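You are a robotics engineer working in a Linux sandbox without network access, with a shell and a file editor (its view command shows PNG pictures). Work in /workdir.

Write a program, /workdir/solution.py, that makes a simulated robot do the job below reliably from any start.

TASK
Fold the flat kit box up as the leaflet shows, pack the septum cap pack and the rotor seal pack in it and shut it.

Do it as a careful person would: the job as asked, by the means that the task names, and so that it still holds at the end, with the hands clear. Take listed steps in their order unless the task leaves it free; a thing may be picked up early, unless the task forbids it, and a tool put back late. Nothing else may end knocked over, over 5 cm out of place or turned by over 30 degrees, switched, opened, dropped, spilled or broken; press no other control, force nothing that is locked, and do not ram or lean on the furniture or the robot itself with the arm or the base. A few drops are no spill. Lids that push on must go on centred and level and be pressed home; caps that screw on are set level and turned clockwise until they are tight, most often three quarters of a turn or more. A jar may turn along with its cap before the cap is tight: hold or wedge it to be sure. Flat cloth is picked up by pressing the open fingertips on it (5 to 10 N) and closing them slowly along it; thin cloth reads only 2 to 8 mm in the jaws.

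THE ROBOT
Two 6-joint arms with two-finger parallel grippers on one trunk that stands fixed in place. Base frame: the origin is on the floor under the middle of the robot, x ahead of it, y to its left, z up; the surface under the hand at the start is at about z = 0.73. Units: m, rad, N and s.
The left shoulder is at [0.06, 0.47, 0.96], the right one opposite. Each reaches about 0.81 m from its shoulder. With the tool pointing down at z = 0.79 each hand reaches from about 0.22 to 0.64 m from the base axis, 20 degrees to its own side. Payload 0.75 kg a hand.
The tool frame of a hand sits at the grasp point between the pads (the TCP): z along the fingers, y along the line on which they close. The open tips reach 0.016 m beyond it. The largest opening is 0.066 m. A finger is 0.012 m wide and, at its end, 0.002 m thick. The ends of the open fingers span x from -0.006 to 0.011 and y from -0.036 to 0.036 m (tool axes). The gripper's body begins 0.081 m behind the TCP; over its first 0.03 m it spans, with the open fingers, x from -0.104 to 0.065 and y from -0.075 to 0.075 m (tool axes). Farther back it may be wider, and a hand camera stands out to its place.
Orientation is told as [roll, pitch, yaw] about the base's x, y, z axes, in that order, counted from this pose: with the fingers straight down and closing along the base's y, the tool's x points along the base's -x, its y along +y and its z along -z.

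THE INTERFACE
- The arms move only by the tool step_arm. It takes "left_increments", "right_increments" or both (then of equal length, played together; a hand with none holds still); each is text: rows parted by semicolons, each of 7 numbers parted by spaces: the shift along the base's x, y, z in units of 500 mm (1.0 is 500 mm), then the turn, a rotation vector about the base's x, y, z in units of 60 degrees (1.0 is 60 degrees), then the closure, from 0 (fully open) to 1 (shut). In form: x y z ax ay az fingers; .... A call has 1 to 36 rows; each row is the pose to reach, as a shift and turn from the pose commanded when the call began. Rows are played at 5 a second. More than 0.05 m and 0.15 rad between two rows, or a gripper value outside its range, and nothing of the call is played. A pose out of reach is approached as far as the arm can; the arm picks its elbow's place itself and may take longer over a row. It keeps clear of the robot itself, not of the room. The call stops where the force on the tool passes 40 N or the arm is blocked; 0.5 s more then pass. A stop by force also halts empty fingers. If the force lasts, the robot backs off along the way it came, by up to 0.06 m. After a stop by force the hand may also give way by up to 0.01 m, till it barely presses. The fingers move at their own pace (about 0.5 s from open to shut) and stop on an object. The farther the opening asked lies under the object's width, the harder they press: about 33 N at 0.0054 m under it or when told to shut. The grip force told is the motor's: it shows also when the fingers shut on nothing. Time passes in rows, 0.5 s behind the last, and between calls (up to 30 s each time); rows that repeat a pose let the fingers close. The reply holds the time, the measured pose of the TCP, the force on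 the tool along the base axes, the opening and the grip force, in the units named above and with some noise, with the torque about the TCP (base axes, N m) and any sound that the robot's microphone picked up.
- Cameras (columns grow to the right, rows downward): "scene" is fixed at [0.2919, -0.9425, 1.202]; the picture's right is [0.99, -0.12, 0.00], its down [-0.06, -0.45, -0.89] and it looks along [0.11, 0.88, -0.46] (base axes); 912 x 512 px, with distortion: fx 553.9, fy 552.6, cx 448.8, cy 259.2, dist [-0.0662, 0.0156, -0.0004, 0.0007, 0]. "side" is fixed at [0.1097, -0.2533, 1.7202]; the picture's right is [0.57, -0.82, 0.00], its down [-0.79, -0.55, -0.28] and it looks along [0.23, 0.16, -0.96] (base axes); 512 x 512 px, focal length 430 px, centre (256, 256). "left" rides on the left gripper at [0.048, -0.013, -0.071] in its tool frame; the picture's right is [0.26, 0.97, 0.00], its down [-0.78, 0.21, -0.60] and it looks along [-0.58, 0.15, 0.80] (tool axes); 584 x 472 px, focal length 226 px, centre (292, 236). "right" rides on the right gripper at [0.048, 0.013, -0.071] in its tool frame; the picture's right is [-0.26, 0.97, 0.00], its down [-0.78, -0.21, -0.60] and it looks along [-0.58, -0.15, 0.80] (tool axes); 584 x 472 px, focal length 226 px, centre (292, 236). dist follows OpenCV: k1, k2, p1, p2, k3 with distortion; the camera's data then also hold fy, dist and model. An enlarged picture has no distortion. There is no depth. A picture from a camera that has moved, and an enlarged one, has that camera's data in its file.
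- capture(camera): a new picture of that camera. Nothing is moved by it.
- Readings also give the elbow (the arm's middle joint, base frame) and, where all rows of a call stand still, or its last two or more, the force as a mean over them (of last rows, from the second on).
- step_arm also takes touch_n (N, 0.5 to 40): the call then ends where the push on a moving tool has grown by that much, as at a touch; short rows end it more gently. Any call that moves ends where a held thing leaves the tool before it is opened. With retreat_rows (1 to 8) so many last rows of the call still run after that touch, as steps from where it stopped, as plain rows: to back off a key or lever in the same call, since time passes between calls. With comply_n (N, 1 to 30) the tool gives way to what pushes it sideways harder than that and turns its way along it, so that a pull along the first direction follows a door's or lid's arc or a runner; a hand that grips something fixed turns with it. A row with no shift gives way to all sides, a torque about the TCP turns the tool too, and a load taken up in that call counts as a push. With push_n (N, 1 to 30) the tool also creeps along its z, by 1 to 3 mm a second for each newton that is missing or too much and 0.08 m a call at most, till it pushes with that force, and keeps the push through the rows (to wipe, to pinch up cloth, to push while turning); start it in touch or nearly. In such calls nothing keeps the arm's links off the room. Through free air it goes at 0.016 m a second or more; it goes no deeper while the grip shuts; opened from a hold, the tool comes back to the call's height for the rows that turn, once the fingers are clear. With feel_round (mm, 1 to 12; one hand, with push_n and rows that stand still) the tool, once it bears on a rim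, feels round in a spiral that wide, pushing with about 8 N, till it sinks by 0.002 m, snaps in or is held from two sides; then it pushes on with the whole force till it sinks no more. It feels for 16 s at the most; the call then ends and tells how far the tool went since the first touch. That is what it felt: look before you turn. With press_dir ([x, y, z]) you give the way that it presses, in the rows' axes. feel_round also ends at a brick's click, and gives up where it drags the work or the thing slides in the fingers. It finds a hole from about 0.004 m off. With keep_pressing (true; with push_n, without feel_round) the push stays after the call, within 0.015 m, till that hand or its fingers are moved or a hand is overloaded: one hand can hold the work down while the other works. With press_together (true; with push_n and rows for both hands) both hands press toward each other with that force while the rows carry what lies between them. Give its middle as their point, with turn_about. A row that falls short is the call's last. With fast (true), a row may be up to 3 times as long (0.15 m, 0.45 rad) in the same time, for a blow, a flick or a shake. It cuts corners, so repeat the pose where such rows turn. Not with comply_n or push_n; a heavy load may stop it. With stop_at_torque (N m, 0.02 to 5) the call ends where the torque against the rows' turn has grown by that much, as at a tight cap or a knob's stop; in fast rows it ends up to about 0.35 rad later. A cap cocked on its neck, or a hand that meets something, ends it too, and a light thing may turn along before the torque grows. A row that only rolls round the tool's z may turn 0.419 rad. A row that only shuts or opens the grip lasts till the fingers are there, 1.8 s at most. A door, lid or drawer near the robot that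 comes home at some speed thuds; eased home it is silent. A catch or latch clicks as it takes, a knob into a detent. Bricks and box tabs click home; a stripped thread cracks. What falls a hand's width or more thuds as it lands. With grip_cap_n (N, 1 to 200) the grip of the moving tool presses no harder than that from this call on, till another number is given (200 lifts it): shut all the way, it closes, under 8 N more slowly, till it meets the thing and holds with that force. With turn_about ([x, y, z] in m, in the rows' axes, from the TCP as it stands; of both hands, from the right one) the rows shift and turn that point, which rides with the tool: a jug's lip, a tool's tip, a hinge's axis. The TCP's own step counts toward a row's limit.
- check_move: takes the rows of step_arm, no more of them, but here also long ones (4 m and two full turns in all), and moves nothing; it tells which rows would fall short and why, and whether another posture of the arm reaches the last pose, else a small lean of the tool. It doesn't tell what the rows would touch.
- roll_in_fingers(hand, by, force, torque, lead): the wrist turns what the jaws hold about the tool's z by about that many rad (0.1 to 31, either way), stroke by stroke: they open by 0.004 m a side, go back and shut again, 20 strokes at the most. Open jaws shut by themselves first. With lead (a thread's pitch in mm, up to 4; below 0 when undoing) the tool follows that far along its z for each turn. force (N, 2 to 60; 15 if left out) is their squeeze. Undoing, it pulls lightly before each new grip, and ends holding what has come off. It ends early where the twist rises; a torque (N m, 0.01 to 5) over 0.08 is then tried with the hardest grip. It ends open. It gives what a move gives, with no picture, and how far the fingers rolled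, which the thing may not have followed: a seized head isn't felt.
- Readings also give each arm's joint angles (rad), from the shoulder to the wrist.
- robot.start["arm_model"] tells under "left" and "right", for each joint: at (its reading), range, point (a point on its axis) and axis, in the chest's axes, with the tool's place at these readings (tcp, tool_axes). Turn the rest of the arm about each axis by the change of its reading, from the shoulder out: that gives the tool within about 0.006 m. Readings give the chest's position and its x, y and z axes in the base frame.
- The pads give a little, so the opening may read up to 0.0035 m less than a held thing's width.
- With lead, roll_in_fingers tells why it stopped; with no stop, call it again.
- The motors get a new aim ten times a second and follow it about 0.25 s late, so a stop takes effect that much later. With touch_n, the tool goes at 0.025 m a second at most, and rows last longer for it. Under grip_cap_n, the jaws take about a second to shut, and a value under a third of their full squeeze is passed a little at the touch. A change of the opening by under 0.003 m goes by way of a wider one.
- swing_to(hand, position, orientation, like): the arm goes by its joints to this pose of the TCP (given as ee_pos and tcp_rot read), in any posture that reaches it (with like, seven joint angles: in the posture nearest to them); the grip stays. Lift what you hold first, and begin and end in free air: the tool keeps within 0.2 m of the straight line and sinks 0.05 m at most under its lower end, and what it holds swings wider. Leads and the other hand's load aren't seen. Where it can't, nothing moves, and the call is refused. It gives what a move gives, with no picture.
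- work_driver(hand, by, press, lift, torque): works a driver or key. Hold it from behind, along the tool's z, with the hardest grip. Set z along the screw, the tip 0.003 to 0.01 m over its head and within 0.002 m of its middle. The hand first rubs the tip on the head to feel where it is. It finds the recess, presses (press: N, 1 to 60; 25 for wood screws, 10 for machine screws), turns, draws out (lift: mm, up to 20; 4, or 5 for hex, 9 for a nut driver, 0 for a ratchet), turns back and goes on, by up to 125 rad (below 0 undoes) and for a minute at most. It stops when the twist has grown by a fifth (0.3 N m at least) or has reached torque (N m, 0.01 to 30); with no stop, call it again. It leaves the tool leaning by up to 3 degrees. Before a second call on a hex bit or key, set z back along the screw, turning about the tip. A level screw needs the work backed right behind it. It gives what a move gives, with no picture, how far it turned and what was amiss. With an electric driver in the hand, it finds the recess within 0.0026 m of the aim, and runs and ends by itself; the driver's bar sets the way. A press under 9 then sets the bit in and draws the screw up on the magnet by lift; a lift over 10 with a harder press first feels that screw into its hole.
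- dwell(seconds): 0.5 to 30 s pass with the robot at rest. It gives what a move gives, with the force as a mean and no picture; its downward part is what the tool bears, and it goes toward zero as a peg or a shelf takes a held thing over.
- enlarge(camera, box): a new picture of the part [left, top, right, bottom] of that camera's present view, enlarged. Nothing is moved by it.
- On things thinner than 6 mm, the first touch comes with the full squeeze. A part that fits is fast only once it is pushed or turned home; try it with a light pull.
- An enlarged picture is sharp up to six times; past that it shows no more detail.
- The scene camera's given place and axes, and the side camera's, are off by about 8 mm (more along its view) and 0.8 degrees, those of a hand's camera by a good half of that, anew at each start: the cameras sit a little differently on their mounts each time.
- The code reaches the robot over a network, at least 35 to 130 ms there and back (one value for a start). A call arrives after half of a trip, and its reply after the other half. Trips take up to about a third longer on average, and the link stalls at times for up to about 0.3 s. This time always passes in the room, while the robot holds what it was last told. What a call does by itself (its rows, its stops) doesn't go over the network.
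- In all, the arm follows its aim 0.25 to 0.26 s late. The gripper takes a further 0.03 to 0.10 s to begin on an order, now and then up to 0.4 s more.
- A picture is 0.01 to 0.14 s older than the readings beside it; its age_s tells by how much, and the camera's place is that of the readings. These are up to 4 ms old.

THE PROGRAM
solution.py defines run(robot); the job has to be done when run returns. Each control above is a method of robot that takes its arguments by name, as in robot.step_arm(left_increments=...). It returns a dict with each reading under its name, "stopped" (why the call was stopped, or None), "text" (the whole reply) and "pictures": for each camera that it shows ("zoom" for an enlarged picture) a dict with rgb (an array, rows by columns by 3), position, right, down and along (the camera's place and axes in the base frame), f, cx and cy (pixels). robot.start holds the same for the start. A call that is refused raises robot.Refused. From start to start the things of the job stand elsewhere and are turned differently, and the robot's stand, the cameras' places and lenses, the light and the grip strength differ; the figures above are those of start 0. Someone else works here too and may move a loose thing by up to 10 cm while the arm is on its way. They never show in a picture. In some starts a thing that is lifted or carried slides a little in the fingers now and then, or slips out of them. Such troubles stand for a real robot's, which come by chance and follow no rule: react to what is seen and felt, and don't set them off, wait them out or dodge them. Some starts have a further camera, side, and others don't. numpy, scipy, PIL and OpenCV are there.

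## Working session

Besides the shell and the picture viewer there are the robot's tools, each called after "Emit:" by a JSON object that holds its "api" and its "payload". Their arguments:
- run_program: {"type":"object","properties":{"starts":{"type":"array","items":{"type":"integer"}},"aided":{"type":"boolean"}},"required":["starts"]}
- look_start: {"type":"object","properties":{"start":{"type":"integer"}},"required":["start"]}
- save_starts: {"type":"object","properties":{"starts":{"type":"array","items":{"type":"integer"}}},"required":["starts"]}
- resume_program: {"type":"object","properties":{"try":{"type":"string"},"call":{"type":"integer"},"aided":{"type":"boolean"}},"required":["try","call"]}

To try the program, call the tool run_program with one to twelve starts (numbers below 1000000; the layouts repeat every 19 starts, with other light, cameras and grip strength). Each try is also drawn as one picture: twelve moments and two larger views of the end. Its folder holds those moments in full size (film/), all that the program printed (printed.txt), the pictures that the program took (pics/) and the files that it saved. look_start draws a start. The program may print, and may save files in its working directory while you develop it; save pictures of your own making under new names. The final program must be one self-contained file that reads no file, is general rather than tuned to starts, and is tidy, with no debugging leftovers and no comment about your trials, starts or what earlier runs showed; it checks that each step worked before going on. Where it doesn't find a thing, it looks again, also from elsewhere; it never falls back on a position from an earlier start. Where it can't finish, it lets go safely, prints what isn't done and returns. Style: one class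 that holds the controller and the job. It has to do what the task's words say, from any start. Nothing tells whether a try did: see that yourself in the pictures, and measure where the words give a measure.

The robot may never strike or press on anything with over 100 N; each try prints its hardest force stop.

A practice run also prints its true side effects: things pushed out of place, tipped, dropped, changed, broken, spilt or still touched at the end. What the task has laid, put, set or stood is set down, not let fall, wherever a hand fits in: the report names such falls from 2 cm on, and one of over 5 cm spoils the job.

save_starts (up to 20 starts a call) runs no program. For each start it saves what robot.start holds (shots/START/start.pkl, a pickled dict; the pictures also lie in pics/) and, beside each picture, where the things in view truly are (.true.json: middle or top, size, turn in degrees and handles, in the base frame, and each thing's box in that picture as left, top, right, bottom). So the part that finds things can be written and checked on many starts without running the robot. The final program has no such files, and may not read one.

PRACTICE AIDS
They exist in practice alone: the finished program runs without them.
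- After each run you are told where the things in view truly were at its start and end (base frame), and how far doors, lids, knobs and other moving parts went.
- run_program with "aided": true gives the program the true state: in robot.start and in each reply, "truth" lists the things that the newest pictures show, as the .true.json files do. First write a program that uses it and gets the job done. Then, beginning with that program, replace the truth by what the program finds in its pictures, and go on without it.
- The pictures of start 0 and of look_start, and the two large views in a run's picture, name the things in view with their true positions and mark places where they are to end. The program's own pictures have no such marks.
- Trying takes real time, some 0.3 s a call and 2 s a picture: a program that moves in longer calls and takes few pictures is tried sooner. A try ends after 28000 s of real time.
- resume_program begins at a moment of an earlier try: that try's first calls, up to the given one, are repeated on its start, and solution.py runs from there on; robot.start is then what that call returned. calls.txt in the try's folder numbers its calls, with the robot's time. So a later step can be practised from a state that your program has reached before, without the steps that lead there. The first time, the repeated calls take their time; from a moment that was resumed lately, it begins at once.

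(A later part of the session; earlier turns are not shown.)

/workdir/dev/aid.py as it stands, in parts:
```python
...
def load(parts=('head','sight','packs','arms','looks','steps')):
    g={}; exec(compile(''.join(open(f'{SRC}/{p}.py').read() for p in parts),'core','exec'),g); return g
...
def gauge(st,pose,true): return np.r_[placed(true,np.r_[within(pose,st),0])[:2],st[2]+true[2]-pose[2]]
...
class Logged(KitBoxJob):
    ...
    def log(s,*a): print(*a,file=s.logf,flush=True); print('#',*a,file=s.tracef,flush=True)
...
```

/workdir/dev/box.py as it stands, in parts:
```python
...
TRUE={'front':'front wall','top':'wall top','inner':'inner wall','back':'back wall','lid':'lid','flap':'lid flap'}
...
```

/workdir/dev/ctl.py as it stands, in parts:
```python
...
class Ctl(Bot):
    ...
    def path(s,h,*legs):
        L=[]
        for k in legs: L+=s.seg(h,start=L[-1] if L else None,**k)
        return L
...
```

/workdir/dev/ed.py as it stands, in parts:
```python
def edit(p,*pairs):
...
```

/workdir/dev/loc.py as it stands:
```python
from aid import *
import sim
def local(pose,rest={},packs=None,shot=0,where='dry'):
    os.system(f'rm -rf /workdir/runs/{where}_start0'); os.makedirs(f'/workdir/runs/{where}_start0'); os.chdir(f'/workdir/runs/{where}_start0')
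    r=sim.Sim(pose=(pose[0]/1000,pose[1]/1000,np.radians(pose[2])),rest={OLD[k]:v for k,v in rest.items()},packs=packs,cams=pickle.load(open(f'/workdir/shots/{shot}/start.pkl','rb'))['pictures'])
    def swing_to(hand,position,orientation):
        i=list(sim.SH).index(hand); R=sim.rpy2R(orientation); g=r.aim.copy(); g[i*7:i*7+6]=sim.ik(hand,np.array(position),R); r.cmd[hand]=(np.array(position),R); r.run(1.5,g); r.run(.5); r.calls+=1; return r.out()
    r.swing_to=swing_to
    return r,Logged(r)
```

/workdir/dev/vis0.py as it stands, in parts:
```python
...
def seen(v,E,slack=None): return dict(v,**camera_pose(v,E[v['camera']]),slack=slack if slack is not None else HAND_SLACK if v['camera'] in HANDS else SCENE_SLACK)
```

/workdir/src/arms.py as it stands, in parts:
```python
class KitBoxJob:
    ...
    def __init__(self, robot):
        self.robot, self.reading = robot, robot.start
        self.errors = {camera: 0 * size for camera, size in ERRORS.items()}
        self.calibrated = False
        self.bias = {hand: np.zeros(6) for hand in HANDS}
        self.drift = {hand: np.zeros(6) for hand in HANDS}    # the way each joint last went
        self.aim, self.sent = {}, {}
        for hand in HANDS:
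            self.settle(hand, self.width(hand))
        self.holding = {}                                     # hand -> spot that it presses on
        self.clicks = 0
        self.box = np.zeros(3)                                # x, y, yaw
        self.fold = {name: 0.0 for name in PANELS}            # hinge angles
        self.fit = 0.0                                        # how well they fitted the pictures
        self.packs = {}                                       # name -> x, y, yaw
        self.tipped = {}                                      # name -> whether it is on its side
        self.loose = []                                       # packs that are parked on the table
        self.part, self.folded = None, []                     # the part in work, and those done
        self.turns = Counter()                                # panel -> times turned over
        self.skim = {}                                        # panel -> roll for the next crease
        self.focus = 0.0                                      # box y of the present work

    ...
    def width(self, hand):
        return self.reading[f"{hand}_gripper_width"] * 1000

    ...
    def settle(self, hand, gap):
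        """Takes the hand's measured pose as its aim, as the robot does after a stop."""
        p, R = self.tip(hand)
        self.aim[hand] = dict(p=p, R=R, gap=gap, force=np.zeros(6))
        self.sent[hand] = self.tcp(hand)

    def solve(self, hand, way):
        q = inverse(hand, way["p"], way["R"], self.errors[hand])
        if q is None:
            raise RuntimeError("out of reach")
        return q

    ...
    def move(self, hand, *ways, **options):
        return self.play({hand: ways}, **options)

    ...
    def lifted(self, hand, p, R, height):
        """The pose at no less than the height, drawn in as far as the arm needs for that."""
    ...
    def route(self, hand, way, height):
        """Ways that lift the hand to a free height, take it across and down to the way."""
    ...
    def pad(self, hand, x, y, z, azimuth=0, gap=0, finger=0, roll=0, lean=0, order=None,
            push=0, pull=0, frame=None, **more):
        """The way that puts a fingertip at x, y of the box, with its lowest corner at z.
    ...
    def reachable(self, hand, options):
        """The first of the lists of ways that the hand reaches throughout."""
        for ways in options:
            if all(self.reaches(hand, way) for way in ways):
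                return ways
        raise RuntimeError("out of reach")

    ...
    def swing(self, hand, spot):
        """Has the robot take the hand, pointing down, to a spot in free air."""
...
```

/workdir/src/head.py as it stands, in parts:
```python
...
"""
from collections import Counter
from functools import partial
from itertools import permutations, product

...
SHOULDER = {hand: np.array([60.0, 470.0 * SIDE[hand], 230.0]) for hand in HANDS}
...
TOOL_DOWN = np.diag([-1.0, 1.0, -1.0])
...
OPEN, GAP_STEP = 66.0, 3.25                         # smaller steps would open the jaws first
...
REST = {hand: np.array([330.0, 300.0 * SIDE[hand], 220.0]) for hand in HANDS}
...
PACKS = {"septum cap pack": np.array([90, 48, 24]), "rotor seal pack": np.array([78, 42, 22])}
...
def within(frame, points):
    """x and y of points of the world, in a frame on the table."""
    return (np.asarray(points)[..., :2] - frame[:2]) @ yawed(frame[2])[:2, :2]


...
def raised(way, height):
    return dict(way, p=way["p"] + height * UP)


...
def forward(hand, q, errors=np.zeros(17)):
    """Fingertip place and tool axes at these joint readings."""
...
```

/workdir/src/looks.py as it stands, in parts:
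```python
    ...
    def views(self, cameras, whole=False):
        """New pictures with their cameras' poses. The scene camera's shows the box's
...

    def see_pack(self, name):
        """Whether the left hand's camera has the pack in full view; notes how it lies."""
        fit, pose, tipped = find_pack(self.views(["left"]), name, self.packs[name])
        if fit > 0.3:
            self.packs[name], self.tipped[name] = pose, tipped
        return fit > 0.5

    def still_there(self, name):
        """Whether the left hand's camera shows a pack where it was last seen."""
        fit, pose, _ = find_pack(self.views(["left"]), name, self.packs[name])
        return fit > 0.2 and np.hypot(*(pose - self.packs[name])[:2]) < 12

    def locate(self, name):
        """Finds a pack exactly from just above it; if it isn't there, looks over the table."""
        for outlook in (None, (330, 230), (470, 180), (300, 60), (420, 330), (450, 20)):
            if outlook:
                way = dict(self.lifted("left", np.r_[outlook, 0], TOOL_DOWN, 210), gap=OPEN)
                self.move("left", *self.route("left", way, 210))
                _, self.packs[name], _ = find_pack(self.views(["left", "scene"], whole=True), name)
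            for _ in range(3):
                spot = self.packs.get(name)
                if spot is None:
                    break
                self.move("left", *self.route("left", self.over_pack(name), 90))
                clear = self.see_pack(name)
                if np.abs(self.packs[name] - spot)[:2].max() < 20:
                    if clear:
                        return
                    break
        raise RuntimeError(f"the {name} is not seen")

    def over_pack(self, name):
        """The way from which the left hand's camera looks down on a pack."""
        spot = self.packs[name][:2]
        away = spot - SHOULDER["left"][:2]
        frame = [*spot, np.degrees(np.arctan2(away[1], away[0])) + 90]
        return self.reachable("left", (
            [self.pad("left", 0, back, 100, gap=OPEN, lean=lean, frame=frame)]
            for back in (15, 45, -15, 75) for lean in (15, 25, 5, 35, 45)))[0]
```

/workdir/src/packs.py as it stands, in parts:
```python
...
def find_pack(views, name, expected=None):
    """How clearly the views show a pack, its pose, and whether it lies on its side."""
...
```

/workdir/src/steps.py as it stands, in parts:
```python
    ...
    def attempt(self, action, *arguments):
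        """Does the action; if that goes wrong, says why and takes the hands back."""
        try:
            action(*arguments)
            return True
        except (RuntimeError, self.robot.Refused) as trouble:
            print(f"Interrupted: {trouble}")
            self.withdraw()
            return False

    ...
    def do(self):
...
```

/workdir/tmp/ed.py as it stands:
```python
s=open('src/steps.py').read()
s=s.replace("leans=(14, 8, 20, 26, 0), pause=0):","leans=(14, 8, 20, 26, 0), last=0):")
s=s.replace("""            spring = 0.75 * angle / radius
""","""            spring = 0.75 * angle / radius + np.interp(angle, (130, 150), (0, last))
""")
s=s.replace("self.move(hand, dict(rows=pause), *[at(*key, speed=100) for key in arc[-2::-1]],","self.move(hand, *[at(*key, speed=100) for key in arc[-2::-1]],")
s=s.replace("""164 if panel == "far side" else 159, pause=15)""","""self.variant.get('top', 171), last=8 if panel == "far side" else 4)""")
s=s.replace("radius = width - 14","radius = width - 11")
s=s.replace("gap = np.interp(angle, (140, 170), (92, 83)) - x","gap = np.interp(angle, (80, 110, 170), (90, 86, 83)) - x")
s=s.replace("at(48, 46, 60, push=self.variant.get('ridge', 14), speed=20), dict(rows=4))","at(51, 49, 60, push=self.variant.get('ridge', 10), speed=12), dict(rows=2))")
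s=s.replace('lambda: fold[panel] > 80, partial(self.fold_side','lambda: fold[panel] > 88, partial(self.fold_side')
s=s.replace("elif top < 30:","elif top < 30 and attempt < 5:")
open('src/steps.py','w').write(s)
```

View /workdir/tmp/a.png

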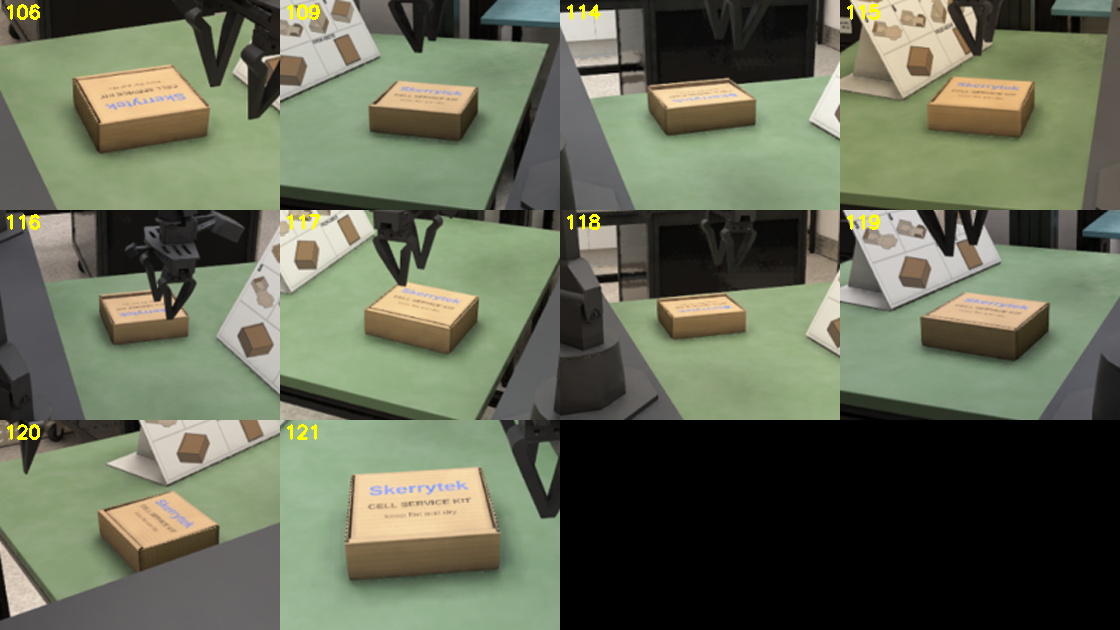

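```bash
cd /workdir; head -c 600 runs/066_start106/calls.txt; echo; grep -h -B1 -A1 "left the tool" runs/06[1-5]_start*/trace.txt | grep -v "^#" | grep -v "^--" | awk '{print $2}' | sort | uniq -c; grep -c "carry/set_down" runs/06[1-5]_start*/trace.txt | awk -F: '{s+=$2} END {print s/2, "carries"}'; grep -h "carry/set_down" runs/06[1-5]_start*/trace.txt | sed -E 's/.* w([0-9.]+)\/.* g([0-9]+).*/\1 \2/' | sort -n | awk '{printf "%s/%s ",$1,$2}' | cut -c1-700; echo; sed -n '/^def find_blank/,$p' src/sight.py | head -120
```

```text
1 0.1 s capture
2 0.2 s capture
3 0.4 s enlarge
4 1.9 s swing_to
5 4.1 s swing_to
6 4.2 s enlarge
7 8.8 s step_arm
8 8.9 s capture
9 11.7 s step_arm
10 11.8 s capture
11 16.0 s step_arm
12 16.1 s capture
13 19.5 s step_arm
14 19.6 s capture
15 24.7 s step_arm
16 24.8 s capture
17 27.4 s step_arm
18 27.5 s capture
19 32.1 s step_arm
20 32.2 s capture
21 36.1 s step_arm
22 36.2 s capture
23 40.6 s step_arm
24 42.4 s step_arm
25 42.5 s capture
26 46.5 s step_arm
27 46.5 s capture
28 51.5 s step_arm
29 51.6 s capture
30 56.0 s step_arm
31 56.1 s capture
32 60.8 s step_arm
33 60.9 s capture
34 64.0
     13 flatten_ear/travel
     13 fold_ear/flatten_ear
74 carries
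40.4/15 40.4/15 40.6/15 40.6/15 40.6/15 40.6/15 40.6/16 40.6/16 40.6/16 40.6/16 40.7/15 40.7/15 40.7/15 40.7/15 40.7/16 40.7/16 40.7/16 40.7/16 40.8/12 40.8/12 40.8/12 40.8/13 40.8/13 40.8/13 40.8/13 40.8/14 40.8/14 40.8/14 40.8/15 40.8/15 40.8/15 40.8/15 40.8/15 40.8/16 40.8/16 40.8/16 40.8/16 40.8/16 40.9/12 40.9/12 40.9/12 40.9/13 40.9/13 40.9/13 40.9/13 40.9/13 40.9/13 40.9/13 40.9/13 40.9/13 40.9/14 40.9/14 40.9/14 40.9/14 40.9/15 40.9/15 40.9/15 40.9/15 40.9/15 40.9/15 40.9/16 40.9/16 41.0/13 41.0/13 41.0/15 41.0/15 41.1/13 41.1/14 41.1/14 41.1/14 46.7/15 46.7/15 46.7/16 46.7/16 46.7/16 46.7/16 46.7/16 46.7/16 46.7/16 46.8/13 46.8/14 46.8/14 46.8/15 46.9/12 46.9/12 46.9/13 46.9/13 46.9

def find_blank(views):
    """Rough pose of the flat blank: where its shape covers most card and least table."""
    ground = lattice(np.arange(0, 900, 6.0), np.arange(-750, 750, 6.0), [CARD]).reshape(150, 250, 3)
    plan = sum(pixel(view["kinds"], project(view, ground)) @ CARD_NOT_TABLE for view in views)
    spots, fits = lattice(*[np.arange(-300, 301, 6.0)] * 2, [0]), {}
    for yaw in range(-180, 180, 4):
        shape = np.float32(panel_at((spots @ yawed(yaw))[:, :2]) >= 0).reshape(101, 101)
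        shape = 1.5 * shape - 0.5 * cv2.dilate(shape, np.ones((11, 11)))
        covered = cv2.filter2D(plan, -1, shape, borderType=cv2.BORDER_CONSTANT)
        _, fit, _, (j, i) = cv2.minMaxLoc(covered)
        fits[fit] = np.r_[ground[i, j, :2], yaw]
    return fits[max(fits)]


def lay_over(view, pose):
    """The camera's correction that lays the flat blank over the card and off the table, and the
    share of the pixels that then agree."""
    def depth(change):
        x, y, _ = ((on_level(nudged(view, change), uv, CARD) - [*pose[:2], 0]) @ yawed(pose[2])).T
        return ndimage.map_coordinates(OUTSIDE, [y + 499.5, x + 339.5], order=1, mode="nearest")

    def misfit(x):
        return np.r_[np.sqrt(np.log1p(np.maximum(depth(x * view["slack"]) * weight, 0) ** 2)), x]

    uv = lattice(*(np.arange(4.5, size, 8) for size in view["tone"].shape[1::-1]))
    table, card, _ = pixel(view["kinds"], uv).T
    distance = np.linalg.norm(on_level(view, uv, CARD) - view["place"], axis=1)
    patch = ndimage.label(view["kinds"][..., 1] > 0.5)[0][tuple(uv.astype(int).T[::-1])]
    start = depth(np.zeros(6))
    keep = (start < 90) & ((table > 0.8) | ((card > 0.8) & np.isin(patch, patch[start < -15])))
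    uv, weight = uv[keep], (np.sign(card - table) * 0.15 * view["f"] / distance)[keep]
    fit = least_squares(misfit, np.zeros(6), ftol=1e-3, max_nfev=40)
    inside, on_card = depth(fit.x * view["slack"]) < 0, weight > 0
    return fit.x * view["slack"], (inside & on_card).sum() / ((inside | on_card).sum() + 20)


def camera_pose(shot, errors):
    """Place and axes of the camera that took a shot, given the errors of its arm or mount."""
    if shot["camera"] not in HANDS:
        return nudged(shot["mount"], errors)
    p, R = forward(shot["camera"], shot["joints"], errors)
    mount = nudged(shot["mount"], errors[6:12])
    return dict(place=p + R @ mount["place"], axes=R @ mount["axes"])


def sighting(view, pose):
    """Where a view's camera stands in the frame of the flat blank, and how exactly that is
    known; None if the blank isn't seen well."""
    change, agreement = lay_over(view, pose)
    if agreement < 0.75:
        return None
    view, flat = nudged(view, change), np.r_[pose, np.zeros(len(NAMES))]
    _, (change,), covariance = refine([dict(view, slack=ROUGH)], flat, np.full(len(flat), 1e-3),
                                      (6, 4, 2.5, 2))
    view, turn = nudged(view, change), yawed(-pose[2])
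    wobble = np.repeat([0.4, 0.0015], 3) * (view["camera"] in HANDS)
    covariance = covariance[-6:, -6:] + np.diag(wobble ** 2)
    return dict({key: view[key] for key in ("camera", "joints", "mount")},
                place=turn @ (view["place"] - [*pose[:2], 0]), axes=turn @ view["axes"],
                weights=np.linalg.cholesky(np.linalg.inv(covariance)).T)


def calibrated(sightings, pose, errors):
    """The blank's pose and the errors of the arms and cameras that best explain the sightings."""
    def unpacked(x):
        pose, *parts = np.split(x * scale, np.cumsum([3, *map(len, ERRORS.values())])[:-1])
        return pose, dict(zip(ERRORS, parts))

    def misfit(x):
        (pose, errors), parts = unpacked(x), [x[3:]]
        for seen in sightings:
            camera = camera_pose(seen, errors[seen["camera"]])
            turn = camera["axes"] @ (yawed(pose[2]) @ seen["axes"]).T
            gap = seen["weights"] @ np.r_[camera["place"] - placed(pose, seen["place"]),
                                          (turn - turn.T)[[2, 0, 1], [1, 2, 0]] / 2]
            parts.append(gap / (1 + gap @ gap / 20) ** 0.25)
        return np.concatenate(parts)

    scale = np.concatenate([[10, 10, 2], *ERRORS.values()])
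    start = np.concatenate([pose, *(errors[name] for name in ERRORS)]) / scale
    return unpacked(least_squares(misfit, start, ftol=1e-3).x)


def family(names):
    """Numbers of these panels and of all that hang on them."""
    names = list(names)
    for name, (parent, *_) in PANELS.items():
        names += [name] * (parent in names)
    return [i for i, name in enumerate(NAMES) if name in names]


def list_folds():
    """For each part of the box: the hinges that move together, and the angles they can have."""
    front, bend = lattice(np.arange(0, 98, 4), np.arange(0, 186, 4)).T
    top = np.interp(bend, (0, 45, 112, 180), (0, 4, 42, 90))
    folds = {"inner wall": (FRONT, np.c_[front, top, bend - top]),
             "lid": (("back wall", "lid"), lattice(np.arange(0, 96, 4), np.arange(0, 110, 2.5)))}
    for end in ("far", "near"):
        folds[f"{end} side"] = ((f"{end} side", f"{end} front ear", f"{end} back ear"),
                                lattice(np.arange(0, 115, 2), np.arange(-48, 1, 6))[:, [0, 1, 1]])
    for name in NAMES:
        if name.endswith(("ear", "wing", "flap")):
            folds[name] = ((name,), np.arange(-60 * name.endswith("ear"), 135, 2)[:, None])
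    return folds


FOLDS = list_folds()
CHAINS = {"inner wall": ("left", 110), "lid": ("right", -140)}     # who views them, and at which y
# These stand square once the tabs are in.
LOCKED = (*FRONT, "far side", "near side", "far front ear", "near front ear")


def refolded(views, state, part):
    """The state with the part folded as the views show it. A change has to win clearly."""
    names, angles = FOLDS[part]
    hinges = [HINGE[name] for name in names]
    states = np.tile(state, (len(angles) + 1, 1))
    states[1:, hinges] = angles
    change = np.abs(states - state).max(1)
    rates = rate_folds(views, states, family(names)) - rise(change, 0, 12)
```

```bash
cd /workdir/dev; cat ed.py; cat launcher.py; python - <<'E'
from ed import edit
s=open('/workdir/src/looks.py').read()
a=s.index('    def see_pack'); 
s=s[:a]+'''    def still_there(self, name):
        """Whether the left hand's camera shows a pack where it was last seen."""
        fit, pose, _ = find_pack(self.views(["left"]), name, self.packs[name])
        return fit > 0.2 and np.hypot(*(pose - self.packs[name])[:2]) < 12

    def locate(self, name):
        """Finds a pack exactly from just above it; if it isn't there, looks over the table."""
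        spot = self.packs.get(name)
        for outlook in (None, (330, 230), (470, 180), (300, 60), (420, 330), (450, 20)):
            if outlook:
                way = dict(self.lifted("left", np.r_[outlook, 0], TOOL_DOWN, 210), gap=OPEN)
                self.move("left", *self.route("left", way, 210))
                _, spot, _ = find_pack(self.views(["left", "scene"], whole=True), name)
            for _ in range(0 if spot is None else 3):
                self.move("left", *self.route("left", self.over_pack(spot[:2]), 90))
                fit, pose, tipped = find_pack(self.views(["left"]), name, spot)
                if fit > 0.3 and np.abs(pose - spot)[:2].max() > 20:
                    spot = pose
                elif fit > 0.5:
                    self.packs[name], self.tipped[name] = pose, tipped
                    return
                else:
                    break
        raise RuntimeError(f"the {name} is not seen")

    def over_pack(self, spot):
        """The way from which the left hand's camera looks down on a pack at the spot."""
        away = spot - SHOULDER["left"][:2]
        frame = [*spot, np.degrees(np.arctan2(away[1], away[0])) + 90]
        return self.reachable("left", (
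            [self.pad("left", 0, back, 100, gap=OPEN, lean=lean, frame=frame)]
            for back in (15, 45, -15, 75) for lean in (15, 25, 5, 35, 45)))[0]
'''
open('/workdir/src/looks.py','w').write(s)
edit('head','from collections import Counter\n','from collections import Counter\nfrom contextlib import suppress\n')
edit('arms','''            self.settle(hand, self.width(hand))
            self.swing(hand, REST[hand])
''','''            self.settle(hand, self.width(hand))
            with suppress(self.robot.Refused):      # the hand then waits where it is
                self.swing(hand, REST[hand])
''')
edit('steps','except (RuntimeError, self.robot.Refused) as trouble','except (RuntimeError, ValueError, self.robot.Refused) as trouble')
E
grep -n "see_pack\|over_pack" *.py ../src/*.py | grep -v "^../src/looks"
```

```text
def edit(p,*pairs):
    p=p if '/' in p else f'/workdir/src/{p}.py'; s=open(p).read()
    for a,b in zip(pairs[::2],pairs[1::2]):
        if isinstance(a,tuple):
            assert s.count(a[0])==1,a
            i=s.index(a[0]); j=s.index(a[1],i+1) if a[1] else len(s); s=s[:i]+b+s[j:]
        else:
            assert s.count(a)==1,(s.count(a),a)
            s=s.replace(a,b)
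    open(p,'w').write(s)
import sys
sys.path.insert(0,'/workdir/dev')
from aid import *
def run(robot):
    Logged(robot).do()
```

```bash
cd /workdir/dev; cat > droptest.py <<'E'
# practice only: lets each pack fall once on its way into the box, to try the recovery
from aid import *
DIST={0:(0,0),1:(20,50),2:(40,25),3:(55,70),4:(70,90),5:(85,40),6:(110,110),7:(300,130),8:(48,60),9:(62,12)}
class Dropper(Logged):
    def __init__(s,robot,k): super().__init__(robot); s.drops=dict(zip(PACKS,DIST[k%10]))
    def pack(s,name,attempt): s.now=name; return super().pack(name,attempt)
    def set_down(s,way,lift):
        d=s.drops.pop(getattr(s,'now',None),None)
        if d is None: return super().set_down(way,lift)
        over=dict(raised(way,lift),gap=0); h=over['p'][2]
        a=s.solve('left',s.lifted('left',s.aim['left']['p'],s.aim['left']['R'],h)); b=s.solve('left',over)
        for q in np.linspace(a,b,100):
            p,R=forward('left',q,s.errors['left'])
            if np.hypot(*(p-over['p'])[:2])<=d+.5: break
        s.move('left',*s.route('left',dict(p=np.r_[p[:2],h],R=R,gap=0),h)); s.move('left',dict(gap=60,rows=3)); s.move('left',dict(gap=0,rows=3))
        s.log('   DROP',s.now[:3],d,within(s.box,p).round())
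        return False
    def locate(s,name):
        try: super().locate(name)
        finally:
            t=s.T.get(name)
            if t and hasattr(s,'now'): s.log('   TRUE',within(s.box,gauge(np.array(t['centre'])*1000,*s.G[::-1])).round().astype(int),'z',round(t['centre'][2]*1000-730),'tilt',t.get('tilt'))
E
cat > ../solution.py <<'E'
import sys,os
sys.path.insert(0,'/workdir/dev')
from droptest import *
def run(robot):
    Dropper(robot,int(os.getcwd().split('start')[-1])).do()
E
cat t2.py | head -40; python -c "
import pickle
L=pickle.load(open('/workdir/runs/065_start86/looks/0491.pkl','rb')); print(L['T']['septum cap pack'])"
```

```text
from loc import *
F={'far side':89,'near side':89,'front wall':90,'wall top':90,'inner wall':90,'far front ear':90,'near front ear':90,'far back ear':90,'near back ear':90,'far wing':95,'near wing':90,'flap':68}
r,s=local((400,82,0),F,packs=((.48,.21,0),(.58,.15,-1.57)),where='dry2')
s.box=np.array([400,82,0.]); s.fold.update(F); s.loose=list(PACKS); s.folded=['far side','near side']
for n in PACKS: s.locate(n)
s.look(); on=False
for name,*st in s.steps():
    on=on or 'raise' in name
    if on: s.achieve(*st)
s.withdraw()
{'name': 'septum cap pack', 'centre': [0.419, 0.035, 0.745], 'size': [0.09, 0.048, 0.024], 'yaw': -90.0, 'tilt': 0, 'foot_top_z': [0.733, 0.757]}
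```

Emit:
{"api": "run_program", "payload": {"starts": [122,123,124,125,126,127,128,129,130,131], "aided": true}}

```text
start 122: the program ran to its end; ended at 1086 s after 510 calls; force stops 2, the hardest at 42 N; side effects: kit seals was dropped, not set down; septum cap pack was let fall 3 cm into its place; rotor seal pack was let fall 6 cm into its place; picture: runs/067_start122/film.png
truly, at the start (base frame, m): flat kit box middle [0.406, -0.063, 0.731], turned 140.0 degrees; septum cap pack middle [0.445, 0.341, 0.742], turned 94.0 degrees; flat kit box inside top [0.405, -0.065, 0.733], turned 140.0 degrees; rotor seal pack middle [0.517, 0.163, 0.741], turned 29.0 degrees; flat kit box back wall middle [0.345, -0.136, 0.731], turned to -0.0 degrees (shut 90.0, open 0.0); flat kit box right back ear middle [0.264, -0.068, 0.731], turned to 0.0 degrees (shut 90.0, open 0.0); flat kit box lid middle [0.286, -0.206, 0.731], turned to -0.0 degrees (shut 90.0, open 0.0); flat kit box right side middle [0.325, 0.005, 0.731], turned to 0.0 degrees (shut 90.0, open 0.0); flat kit box left back ear middle [0.426, -0.204, 0.731], turned to 0.0 degrees (shut 90.0, open 0.0); flat kit box right lid wing middle [0.212, -0.147, 0.731], turned to 0.0 degrees (shut 90.0, open 0.0); flat kit box left side middle [0.487, -0.131, 0.731], turned to -0.0 degrees (shut 90.0, open 0.0); flat kit box left lid wing middle [0.357, -0.269, 0.731], turned to 0.0 degrees (shut 90.0, open 0.0); flat kit box front wall middle [0.468, 0.01, 0.731], turned to -0.0 degrees (shut 90.0, open 0.0); flat kit box lid flap middle [0.231, -0.271, 0.731], turned to 0.0 degrees (shut 90.0, open 0.0); flat kit box right front ear middle [0.388, 0.079, 0.731], turned to -0.0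 degrees (shut 90.0, open 0.0); flat kit box wall top middle [0.485, 0.031, 0.731], turned to -0.0 degrees (shut 90.0, open 0.0)
truly, at the end (base frame, m): flat kit box middle [0.4, 0.058, 0.731], turned 180.0 degrees; septum cap pack middle [0.445, 0.075, 0.745], turned 90.0 degrees; flat kit box inside top [0.4, 0.057, 0.733], turned 180.0 degrees; rotor seal pack middle [0.386, 0.074, 0.744], turned -82.0 degrees; flat kit box wall top middle [0.4, 0.127, 0.78], turned to 87.6 degrees (shut 90.0, open 0.0); flat kit box lid flap middle [0.4, 0.118, 0.779], turned to 91.6 degrees (shut 90.0, open 0.0); flat kit box right front ear middle [0.348, 0.127, 0.756], turned to 89.6 degrees (shut 90.0, open 0.0); flat kit box front wall middle [0.4, 0.13, 0.756], turned to 89.4 degrees (shut 90.0, open 0.0); flat kit box inner wall middle [0.4, 0.123, 0.756], turned to 91.5 degrees (shut 90.0, open 0.0); flat kit box left front ear middle [0.452, 0.126, 0.755], turned to 89.6 degrees (shut 90.0, open 0.0); flat kit box right lid wing middle [0.323, 0.056, 0.771], turned to 90.7 degrees (shut 90.0, open 0.0); flat kit box lid middle [0.4, 0.05, 0.789], turned to 85.1 degrees (shut 90.0, open 0.0); flat kit box right side middle [0.318, 0.059, 0.756], turned to 89.2 degrees (shut 90.0, open 0.0); flat kit box left lid wing middle [0.475, 0.055, 0.771], turned to 95.2 degrees (shut 90.0, open 0.0); flat kit box left side middle [0.481, 0.058, 0.756], turned to 90.1 degrees (shut 90.0, open 0.0); leaflet middle [0.655, -0.226, 0.863], turned -96.0 degrees
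truly, parts that move: flat kit box back wall turns from 90 (shut) to 0 (open) degrees: -0 at the start, -0.8 to 90.6 on the way, 86.7 at the end; flat kit box right back ear turns from 90 (shut) to 0 (open) degrees: 0 at the start, -77.4 to 170.7 on the way, 89.4 at the end; flat kit box lid turns from 90 (shut) to 0 (open) degrees: -0 at the start, -0.3 to 85.1 on the way, 85.1 at the end; flat kit box right side turns from 90 (shut) to 0 (open) degrees: 0 at the start, 0 to 160.7 on the way, 89.2 at the end; flat kit box left back ear turns from 90 (shut) to 0 (open) degrees: 0 at the start, -78.9 to 168 on the way, 89.4 at the end; flat kit box right lid wing turns from 90 (shut) to 0 (open) degrees: 0 at the start, 0 to 170.2 on the way, 90.7 at the end; flat kit box left side turns from 90 (shut) to 0 (open) degrees: -0 at the start, -0 to 161.4 on the way, 90.1 at the end; flat kit box left lid wing turns from 90 (shut) to 0 (open) degrees: 0 at the start, -0.4 to 172 on the way, 95.2 at the end
Interrupted: stopped in row 2 (left hand): the force on the tool passed its limit at 42 N (the readings are from after the stop); the commanded pose is now the measured one
Interrupted: stopped in row 2 (right hand): the force on the tool passed its limit at 40 N (the readings are from after the stop); the commanded pose is now the measured one
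The box is folded, packed and shut.

start 123: the program ran to its end; ended at 2030 s after 948 calls; force stops 4, the hardest at 45 N; side effects: rotor seal pack was let fall 3 cm into its place; picture: runs/067_start123/film.png
truly, at the start (base frame, m): flat kit box middle [0.457, -0.093, 0.731], turned 169.0 degrees; septum cap pack middle [0.358, 0.098, 0.742], turned -7.0 degrees; flat kit box inside top [0.457, -0.094, 0.733], turned 169.0 degrees; rotor seal pack middle [0.581, 0.123, 0.741], turned 123.0 degrees; flat kit box inner wall middle [0.487, 0.055, 0.731], turned to 0.0 degrees (shut 90.0, open 0.0); flat kit box right back ear middle [0.335, -0.165, 0.731], turned to 0.0 degrees (shut 90.0, open 0.0); flat kit box right side middle [0.354, -0.072, 0.731], turned to -0.0 degrees (shut 90.0, open 0.0); flat kit box wall top middle [0.481, 0.028, 0.731], turned to -0.0 degrees (shut 90.0, open 0.0); flat kit box right front ear middle [0.373, 0.024, 0.731], turned to -0.0 degrees (shut 90.0, open 0.0); flat kit box right lid wing middle [0.327, -0.259, 0.731], turned to 0.0 degrees (shut 90.0, open 0.0); flat kit box back wall middle [0.438, -0.186, 0.731], turned to -0.0 degrees (shut 90.0, open 0.0); flat kit box front wall middle [0.476, 0.001, 0.731], turned to -0.0 degrees (shut 90.0, open 0.0); flat kit box lid middle [0.421, -0.275, 0.731], turned to -0.0 degrees (shut 90.0, open 0.0); flat kit box left front ear middle [0.58, -0.018, 0.731], turned to -0.0 degrees (shut 90.0, open 0.0); flat kit box left back ear middle [0.542, -0.207, 0.731], turned to 0.0 degrees (shut 90.0, open 0.0); flat kit box lid flap middle [0.404, -0.359, 0.731], turned to 0.0 degrees (shut 90.0, open 0.0)
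truly, at the end (base frame, m): flat kit box middle [0.403, 0.096, 0.731], turned 173.0 degrees; septum cap pack middle [0.447, 0.108, 0.745], turned 83.0 degrees; flat kit box inside top [0.403, 0.095, 0.733], turned 173.0 degrees; rotor seal pack middle [0.393, 0.092, 0.744], turned 85.0 degrees; flat kit box wall top middle [0.411, 0.164, 0.78], turned to 82.1 degrees (shut 90.0, open 0.0); flat kit box right front ear middle [0.358, 0.17, 0.756], turned to 89.6 degrees (shut 90.0, open 0.0); flat kit box front wall middle [0.411, 0.168, 0.756], turned to 89.5 degrees (shut 90.0, open 0.0); flat kit box inner wall middle [0.41, 0.161, 0.757], turned to 96.9 degrees (shut 90.0, open 0.0); flat kit box left front ear middle [0.463, 0.158, 0.756], turned to 89.9 degrees (shut 90.0, open 0.0); flat kit box right side middle [0.322, 0.106, 0.756], turned to 88.9 degrees (shut 90.0, open 0.0); flat kit box lid flap middle [0.395, 0.028, 0.901], turned to 86.9 degrees (shut 90.0, open 0.0); flat kit box right lid wing middle [0.318, 0.029, 0.837], turned to 89.4 degrees (shut 90.0, open 0.0); flat kit box lid middle [0.392, 0.002, 0.836], turned to 43.9 degrees (shut 90.0, open 0.0); flat kit box left side middle [0.485, 0.087, 0.756], turned to 88.7 degrees (shut 90.0, open 0.0); flat kit box right back ear middle [0.341, 0.036, 0.756], turned to 92.4 degrees (shut 90.0, open 0.0); flat kit box left lid wing middle [0.475, 0.011, 0.837], turned to 76.6 degrees (shut 90.0, open 0.0)
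truly, parts that move: flat kit box inner wall turns from 90 (shut) to 0 (open) degrees: 0 at the start, 0 to 127.3 on the way, 96.9 at the end; flat kit box right back ear turns from 90 (shut) to 0 (open) degrees: 0 at the start, -78.9 to 168.1 on the way, 92.4 at the end; flat kit box right side turns from 90 (shut) to 0 (open) degrees: -0 at the start, -0 to 161.5 on the way, 88.9 at the end; flat kit box wall top turns from 90 (shut) to 0 (open) degrees: -0 at the start, -0.1 to 90.3 on the way, 82.1 at the end; flat kit box right front ear turns from 90 (shut) to 0 (open) degrees: -0 at the start, -78.9 to 170.5 on the way, 89.6 at the end; flat kit box right lid wing turns from 90 (shut) to 0 (open) degrees: 0 at the start, 0 to 172 on the way, 89.4 at the end; flat kit box back wall turns from 90 (shut) to 0 (open) degrees: -0 at the start, -0.9 to 91.3 on the way, 51.7 at the end; flat kit box front wall turns from 90 (shut) to 0 (open) degrees: -0 at the start, -0.3 to 91 on the way, 89.5 at the end
Interrupted: stopped in row 1 (right hand): the force on the tool passed its limit at 40 N (the readings are from after the stop); the commanded pose is now the measured one
Interrupted: stopped in row 1 (right hand): the force on the tool passed its limit at 45 N (the readings are from after the stop); the commanded pose is now the measured one
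Interrupted: stopped in row 2 (right hand): the force on the tool passed its limit at 44 N (the readings are from after the stop); the commanded pose is now the measured one
Interrupted: the flap has caught on the front wall
Interrupted: the flap has caught on the front wall
Interrupted: the flap has caught on the front wall
Interrupted: the flap has caught on the front wall
Interrupted: the flap has caught on the front wall
Interrupted: the flap has caught on the front wall
Interrupted: the flap has caught on the front wall
Interrupted: the flap has caught on the front wall
Interrupted: the flap has caught on the front wall
Interrupted: the flap has caught on the front wall
Not done: shut the lid

start 124: the program ran to its end; ended at 1658 s after 960 calls; force stops 1, the hardest at 43 N; side effects: none; picture: runs/067_start124/film.png
truly, at the start (base frame, m): flat kit box middle [0.459, -0.098, 0.731], turned -159.0 degrees; septum cap pack middle [0.424, 0.173, 0.742], turned -160.0 degrees; flat kit box inside top [0.46, -0.1, 0.733], turned -159.0 degrees; rotor seal pack middle [0.634, 0.172, 0.741], turned -68.0 degrees; flat kit box right side middle [0.361, -0.136, 0.731], turned to -0.0 degrees (shut 90.0, open 0.0); flat kit box right front ear middle [0.326, -0.045, 0.731], turned to -0.0 degrees (shut 90.0, open 0.0); flat kit box right back ear middle [0.395, -0.225, 0.731], turned to 0.0 degrees (shut 90.0, open 0.0); flat kit box front wall middle [0.425, -0.009, 0.731], turned to -0.0 degrees (shut 90.0, open 0.0); flat kit box wall top middle [0.415, 0.017, 0.731], turned to -0.0 degrees (shut 90.0, open 0.0); flat kit box inner wall middle [0.405, 0.042, 0.731], turned to 0.0 degrees (shut 90.0, open 0.0); flat kit box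 back wall middle [0.494, -0.188, 0.731], turned to -0.0 degrees (shut 90.0, open 0.0); flat kit box right lid wing middle [0.439, -0.309, 0.731], turned to 0.0 degrees (shut 90.0, open 0.0); flat kit box left side middle [0.558, -0.06, 0.731], turned to -0.0 degrees (shut 90.0, open 0.0); flat kit box left front ear middle [0.523, 0.03, 0.731], turned to -0.0 degrees (shut 90.0, open 0.0); flat kit box lid middle [0.526, -0.272, 0.731], turned to -0.0 degrees (shut 90.0, open 0.0); flat kit box left back ear middle [0.592, -0.149, 0.731], turned to 0.0 degrees (shut 90.0, open 0.0)
truly, at the end (base frame, m): flat kit box middle [0.424, 0.111, 0.731], turned -178.0 degrees; septum cap pack middle [0.482, 0.173, 0.793], turned -89.0 degrees; flat kit box inside top [0.424, 0.109, 0.733], turned -178.0 degrees; rotor seal pack middle [0.634, 0.172, 0.741], turned -68.0 degrees; flat kit box wall top middle [0.421, 0.179, 0.779], turned to 93.8 degrees (shut 90.0, open 0.0); flat kit box right front ear middle [0.369, 0.177, 0.756], turned to 89.6 degrees (shut 90.0, open 0.0); flat kit box front wall middle [0.421, 0.183, 0.756], turned to 89.4 degrees (shut 90.0, open 0.0); flat kit box inner wall middle [0.421, 0.175, 0.755], turned to 85.3 degrees (shut 90.0, open 0.0); flat kit box left front ear middle [0.473, 0.181, 0.755], turned to 89.6 degrees (shut 90.0, open 0.0); flat kit box right side middle [0.342, 0.107, 0.756], turned to 89.7 degrees (shut 90.0, open 0.0); flat kit box lid flap middle [0.43, -0.043, 0.896], turned to 66.7 degrees (shut 90.0, open 0.0); flat kit box right lid wing middle [0.352, -0.015, 0.832], turned to 90.2 degrees (shut 90.0, open 0.0); flat kit box lid middle [0.429, -0.027, 0.821], turned to 26.7 degrees (shut 90.0, open 0.0);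 flat kit box left side middle [0.505, 0.114, 0.756], turned to 90.8 degrees (shut 90.0, open 0.0); flat kit box right back ear middle [0.372, 0.039, 0.756], turned to 87.9 degrees (shut 90.0, open 0.0); flat kit box left back ear middle [0.481, 0.046, 0.755], turned to 91.7 degrees (shut 90.0, open 0.0)
truly, parts that move: flat kit box right side turns from 90 (shut) to 0 (open) degrees: -0 at the start, -0 to 161.5 on the way, 89.7 at the end; flat kit box right front ear turns from 90 (shut) to 0 (open) degrees: -0 at the start, -78.9 to 170.7 on the way, 89.6 at the end; flat kit box right back ear turns from 90 (shut) to 0 (open) degrees: 0 at the start, -78.9 to 169.1 on the way, 87.9 at the end; flat kit box front wall turns from 90 (shut) to 0 (open) degrees: -0 at the start, -0.3 to 90.8 on the way, 89.4 at the end; flat kit box wall top turns from 90 (shut) to 0 (open) degrees: -0 at the start, -0.1 to 93.9 on the way, 93.8 at the end; flat kit box inner wall turns from 90 (shut) to 0 (open) degrees: 0 at the start, 0 to 108.7 on the way, 85.3 at the end; flat kit box back wall turns from 90 (shut) to 0 (open) degrees: -0 at the start, -0.9 to 90.7 on the way, 37.9 at the end; flat kit box right lid wing turns from 90 (shut) to 0 (open) degrees: 0 at the start, 0 to 172 on the way, 90.2 at the end
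Interrupted: out of reach
Interrupted: the septum cap pack is not seen
Interrupted: the septum cap pack is not seen
Interrupted: the septum cap pack is not seen
Interrupted: the septum cap pack is not seen
Interrupted: the septum cap pack is not seen
Interrupted: the septum cap pack is not seen
Interrupted: the septum cap pack is not seen
Interrupted: the septum cap pack is not seen
Interrupted: the septum cap pack is not seen
Not done: pack the septum cap pack; pack the rotor seal pack; shut the lid

start 125: the program ran to its end; ended at 1309 s after 588 calls; force stops 0; side effects: rotor seal pack was let fall 4 cm into its place; picture: runs/067_start125/film.png
truly, at the start (base frame, m): flat kit box middle [0.357, 0.07, 0.731], turned 164.0 degrees; septum cap pack middle [0.233, 0.299, 0.742], turned -103.0 degrees; flat kit box inside top [0.356, 0.068, 0.733], turned 164.0 degrees; rotor seal pack middle [0.373, 0.338, 0.741], turned 168.0 degrees; flat kit box back wall middle [0.33, -0.022, 0.731], turned to -0.0 degrees (shut 90.0, open 0.0); flat kit box right back ear middle [0.229, 0.008, 0.731], turned to 0.0 degrees (shut 90.0, open 0.0); flat kit box right side middle [0.255, 0.099, 0.731], turned to -0.0 degrees (shut 90.0, open 0.0); flat kit box lid middle [0.306, -0.109, 0.731], turned to -0.0 degrees (shut 90.0, open 0.0); flat kit box right lid wing middle [0.213, -0.086, 0.731], turned to 0.0 degrees (shut 90.0, open 0.0); flat kit box left back ear middle [0.432, -0.051, 0.731], turned to 0.0 degrees (shut 90.0, open 0.0); flat kit box left side middle [0.458, 0.041, 0.731], turned to -0.0 degrees (shut 90.0, open 0.0); flat kit box left lid wing middle [0.396, -0.138, 0.731], turned to 0.0 degrees (shut 90.0, open 0.0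); flat kit box front wall middle [0.383, 0.162, 0.731], turned to -0.0 degrees (shut 90.0, open 0.0); flat kit box right front ear middle [0.282, 0.193, 0.731], turned to -0.0 degrees (shut 90.0, open 0.0); flat kit box lid flap middle [0.282, -0.192, 0.731], turned to 0.0 degrees (shut 90.0, open 0.0); flat kit box wall top middle [0.391, 0.188, 0.731], turned to -0.0 degrees (shut 90.0, open 0.0)
truly, at the end (base frame, m): flat kit box middle [0.408, 0.071, 0.731], turned 177.0 degrees; septum cap pack middle [0.434, 0.071, 0.745], turned -94.0 degrees; rotor seal pack middle [0.373, 0.091, 0.744], turned 55.0 degrees; flat kit box wall top middle [0.412, 0.139, 0.78], turned to 88.1 degrees (shut 90.0, open 0.0); flat kit box right front ear middle [0.359, 0.142, 0.756], turned to 89.6 degrees (shut 90.0, open 0.0); flat kit box lid flap middle [0.411, 0.13, 0.776], turned to 91.2 degrees (shut 90.0, open 0.0); flat kit box front wall middle [0.412, 0.142, 0.756], turned to 89.4 degrees (shut 90.0, open 0.0); flat kit box inner wall middle [0.412, 0.135, 0.756], turned to 91.0 degrees (shut 90.0, open 0.0); flat kit box left front ear middle [0.464, 0.136, 0.756], turned to 89.6 degrees (shut 90.0, open 0.0); flat kit box right lid wing middle [0.331, 0.072, 0.77], turned to 90.3 degrees (shut 90.0, open 0.0); flat kit box lid middle [0.407, 0.063, 0.788], turned to 86.2 degrees (shut 90.0, open 0.0); flat kit box right side middle [0.326, 0.075, 0.756], turned to 89.2 degrees (shut 90.0, open 0.0); flat kit box left lid wing middle [0.483, 0.063, 0.77], turned to 94.8 degrees (shut 90.0, open 0.0); flat kit box left side middle [0.49, 0.066, 0.756], turned to 89.2 degrees (shut 90.0, open 0.0); flat kit box right back ear middle [0.349, 0.005, 0.756], turned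 to 89.3 degrees (shut 90.0, open 0.0); flat kit box back wall middle [0.404, -0.002, 0.756], turned to 86.8 degrees (shut 90.0, open 0.0)
truly, parts that move: flat kit box back wall turns from 90 (shut) to 0 (open) degrees: -0 at the start, -0.9 to 90.6 on the way, 86.8 at the end; flat kit box right back ear turns from 90 (shut) to 0 (open) degrees: 0 at the start, -77.7 to 165.6 on the way, 89.3 at the end; flat kit box right side turns from 90 (shut) to 0 (open) degrees: -0 at the start, -0 to 160.8 on the way, 89.2 at the end; flat kit box lid turns from 90 (shut) to 0 (open) degrees: -0 at the start, -0.3 to 86.4 on the way, 86.2 at the end; flat kit box right lid wing turns from 90 (shut) to 0 (open) degrees: 0 at the start, 0 to 172 on the way, 90.3 at the end; flat kit box left back ear turns from 90 (shut) to 0 (open) degrees: 0 at the start, -78.9 to 169 on the way, 89.3 at the end; flat kit box left side turns from 90 (shut) to 0 (open) degrees: -0 at the start, -0 to 161.6 on the way, 89.2 at the end; flat kit box left lid wing turns from 90 (shut) to 0 (open) degrees: 0 at the start, 0 to 172 on the way, 94.8 at the end
Not done: shut the lid

start 126: the program ran to its end; ended at 1064 s after 501 calls; force stops 0; side effects: none; picture: runs/067_start126/film.png
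truly, at the start (base frame, m): flat kit box middle [0.377, -0.137, 0.731], turned -176.0 degrees; septum cap pack middle [0.311, 0.181, 0.742], turned -87.0 degrees; flat kit box inside top [0.377, -0.139, 0.733], turned -176.0 degrees; rotor seal pack middle [0.507, 0.129, 0.741], turned -42.0 degrees; flat kit box inner wall middle [0.366, 0.013, 0.731], turned to 0.0 degrees (shut 90.0, open 0.0); flat kit box wall top middle [0.368, -0.014, 0.731], turned to -0.0 degrees (shut 90.0, open 0.0); flat kit box back wall middle [0.384, -0.232, 0.731], turned to -0.0 degrees (shut 90.0, open 0.0); flat kit box right back ear middle [0.279, -0.24, 0.731], turned to 0.0 degrees (shut 90.0, open 0.0); flat kit box front wall middle [0.37, -0.041, 0.731], turned to -0.0 degrees (shut 90.0, open 0.0); flat kit box left front ear middle [0.475, -0.032, 0.731], turned to -0.0 degrees (shut 90.0, open 0.0); flat kit box lid middle [0.391, -0.323, 0.731], turned to -0.0 degrees (shut 90.0, open 0.0); flat kit box right side middle [0.272, -0.145, 0.731], turned to -0.0 degrees (shut 90.0, open 0.0); flat kit box right lid wing middle [0.296, -0.333, 0.731], turned to 0.0 degrees (shut 90.0, open 0.0); flat kit box left back ear middle [0.489, -0.224, 0.731], turned to 0.0 degrees (shut 90.0, open 0.0); flat kit box left side middle [0.482, -0.129, 0.731], turned to -0.0 degrees (shut 90.0, open 0.0); flat kit box left lid wing middle [0.486, -0.319, 0.731], turned to 0.0 degrees (shut 90.0, open 0.0)
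truly, at the end (base frame, m): flat kit box middle [0.398, 0.04, 0.731], turned 175.0 degrees; septum cap pack middle [0.433, 0.037, 0.745], turned -95.0 degrees; flat kit box inside top [0.398, 0.038, 0.733], turned 175.0 degrees; rotor seal pack middle [0.365, 0.051, 0.744], turned -95.0 degrees; flat kit box wall top middle [0.404, 0.108, 0.78], turned to 87.3 degrees (shut 90.0, open 0.0); flat kit box right front ear middle [0.351, 0.112, 0.756], turned to 89.6 degrees (shut 90.0, open 0.0); flat kit box front wall middle [0.404, 0.111, 0.756], turned to 89.4 degrees (shut 90.0, open 0.0); flat kit box inner wall middle [0.403, 0.104, 0.756], turned to 91.8 degrees (shut 90.0, open 0.0); flat kit box lid flap middle [0.403, 0.1, 0.76], turned to 87.1 degrees (shut 90.0, open 0.0); flat kit box left front ear middle [0.455, 0.104, 0.755], turned to 89.6 degrees (shut 90.0, open 0.0); flat kit box right lid wing middle [0.321, 0.042, 0.762], turned to 90.6 degrees (shut 90.0, open 0.0); flat kit box right side middle [0.317, 0.046, 0.756], turned to 89.5 degrees (shut 90.0, open 0.0); flat kit box lid middle [0.398, 0.033, 0.78], turned to 92.5 degrees (shut 90.0, open 0.0); flat kit box back wall middle [0.392, -0.033, 0.756], turned to 87.4 degrees (shut 90.0, open 0.0); flat kit box right back ear middle [0.338, -0.024, 0.756], turned to 89.4 degrees (shut 90.0, open 0.0); flat kit box left back ear middle [0.446, -0.033, 0.755], turned to 89.7 degrees (shut 90.0, open 0.0)
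truly, parts that move: flat kit box inner wall turns from 90 (shut) to 0 (open) degrees: 0 at the start, 0 to 125.2 on the way, 91.8 at the end; flat kit box wall top turns from 90 (shut) to 0 (open) degrees: -0 at the start, -0.1 to 89.9 on the way, 87.3 at the end; flat kit box back wall turns from 90 (shut) to 0 (open) degrees: -0 at the start, -0.9 to 90.5 on the way, 87.4 at the end; flat kit box right back ear turns from 90 (shut) to 0 (open) degrees: 0 at the start, -77.9 to 167.7 on the way, 89.4 at the end; flat kit box front wall turns from 90 (shut) to 0 (open) degrees: -0 at the start, -0.2 to 90.9 on the way, 89.4 at the end; flat kit box left front ear turns from 90 (shut) to 0 (open) degrees: -0 at the start, -78.9 to 168.4 on the way, 89.6 at the end; flat kit box lid turns from 90 (shut) to 0 (open) degrees: -0 at the start, -0.3 to 92.5 on the way, 92.5 at the end; flat kit box right side turns from 90 (shut) to 0 (open) degrees: -0 at the start, -0 to 160.9 on the way, 89.5 at the end
The box is folded, packed and shut.

start 127: the program ran to its end; ended at 1198 s after 568 calls; force stops 1, the hardest at 40 N; side effects: none; picture: runs/067_start127/film.png
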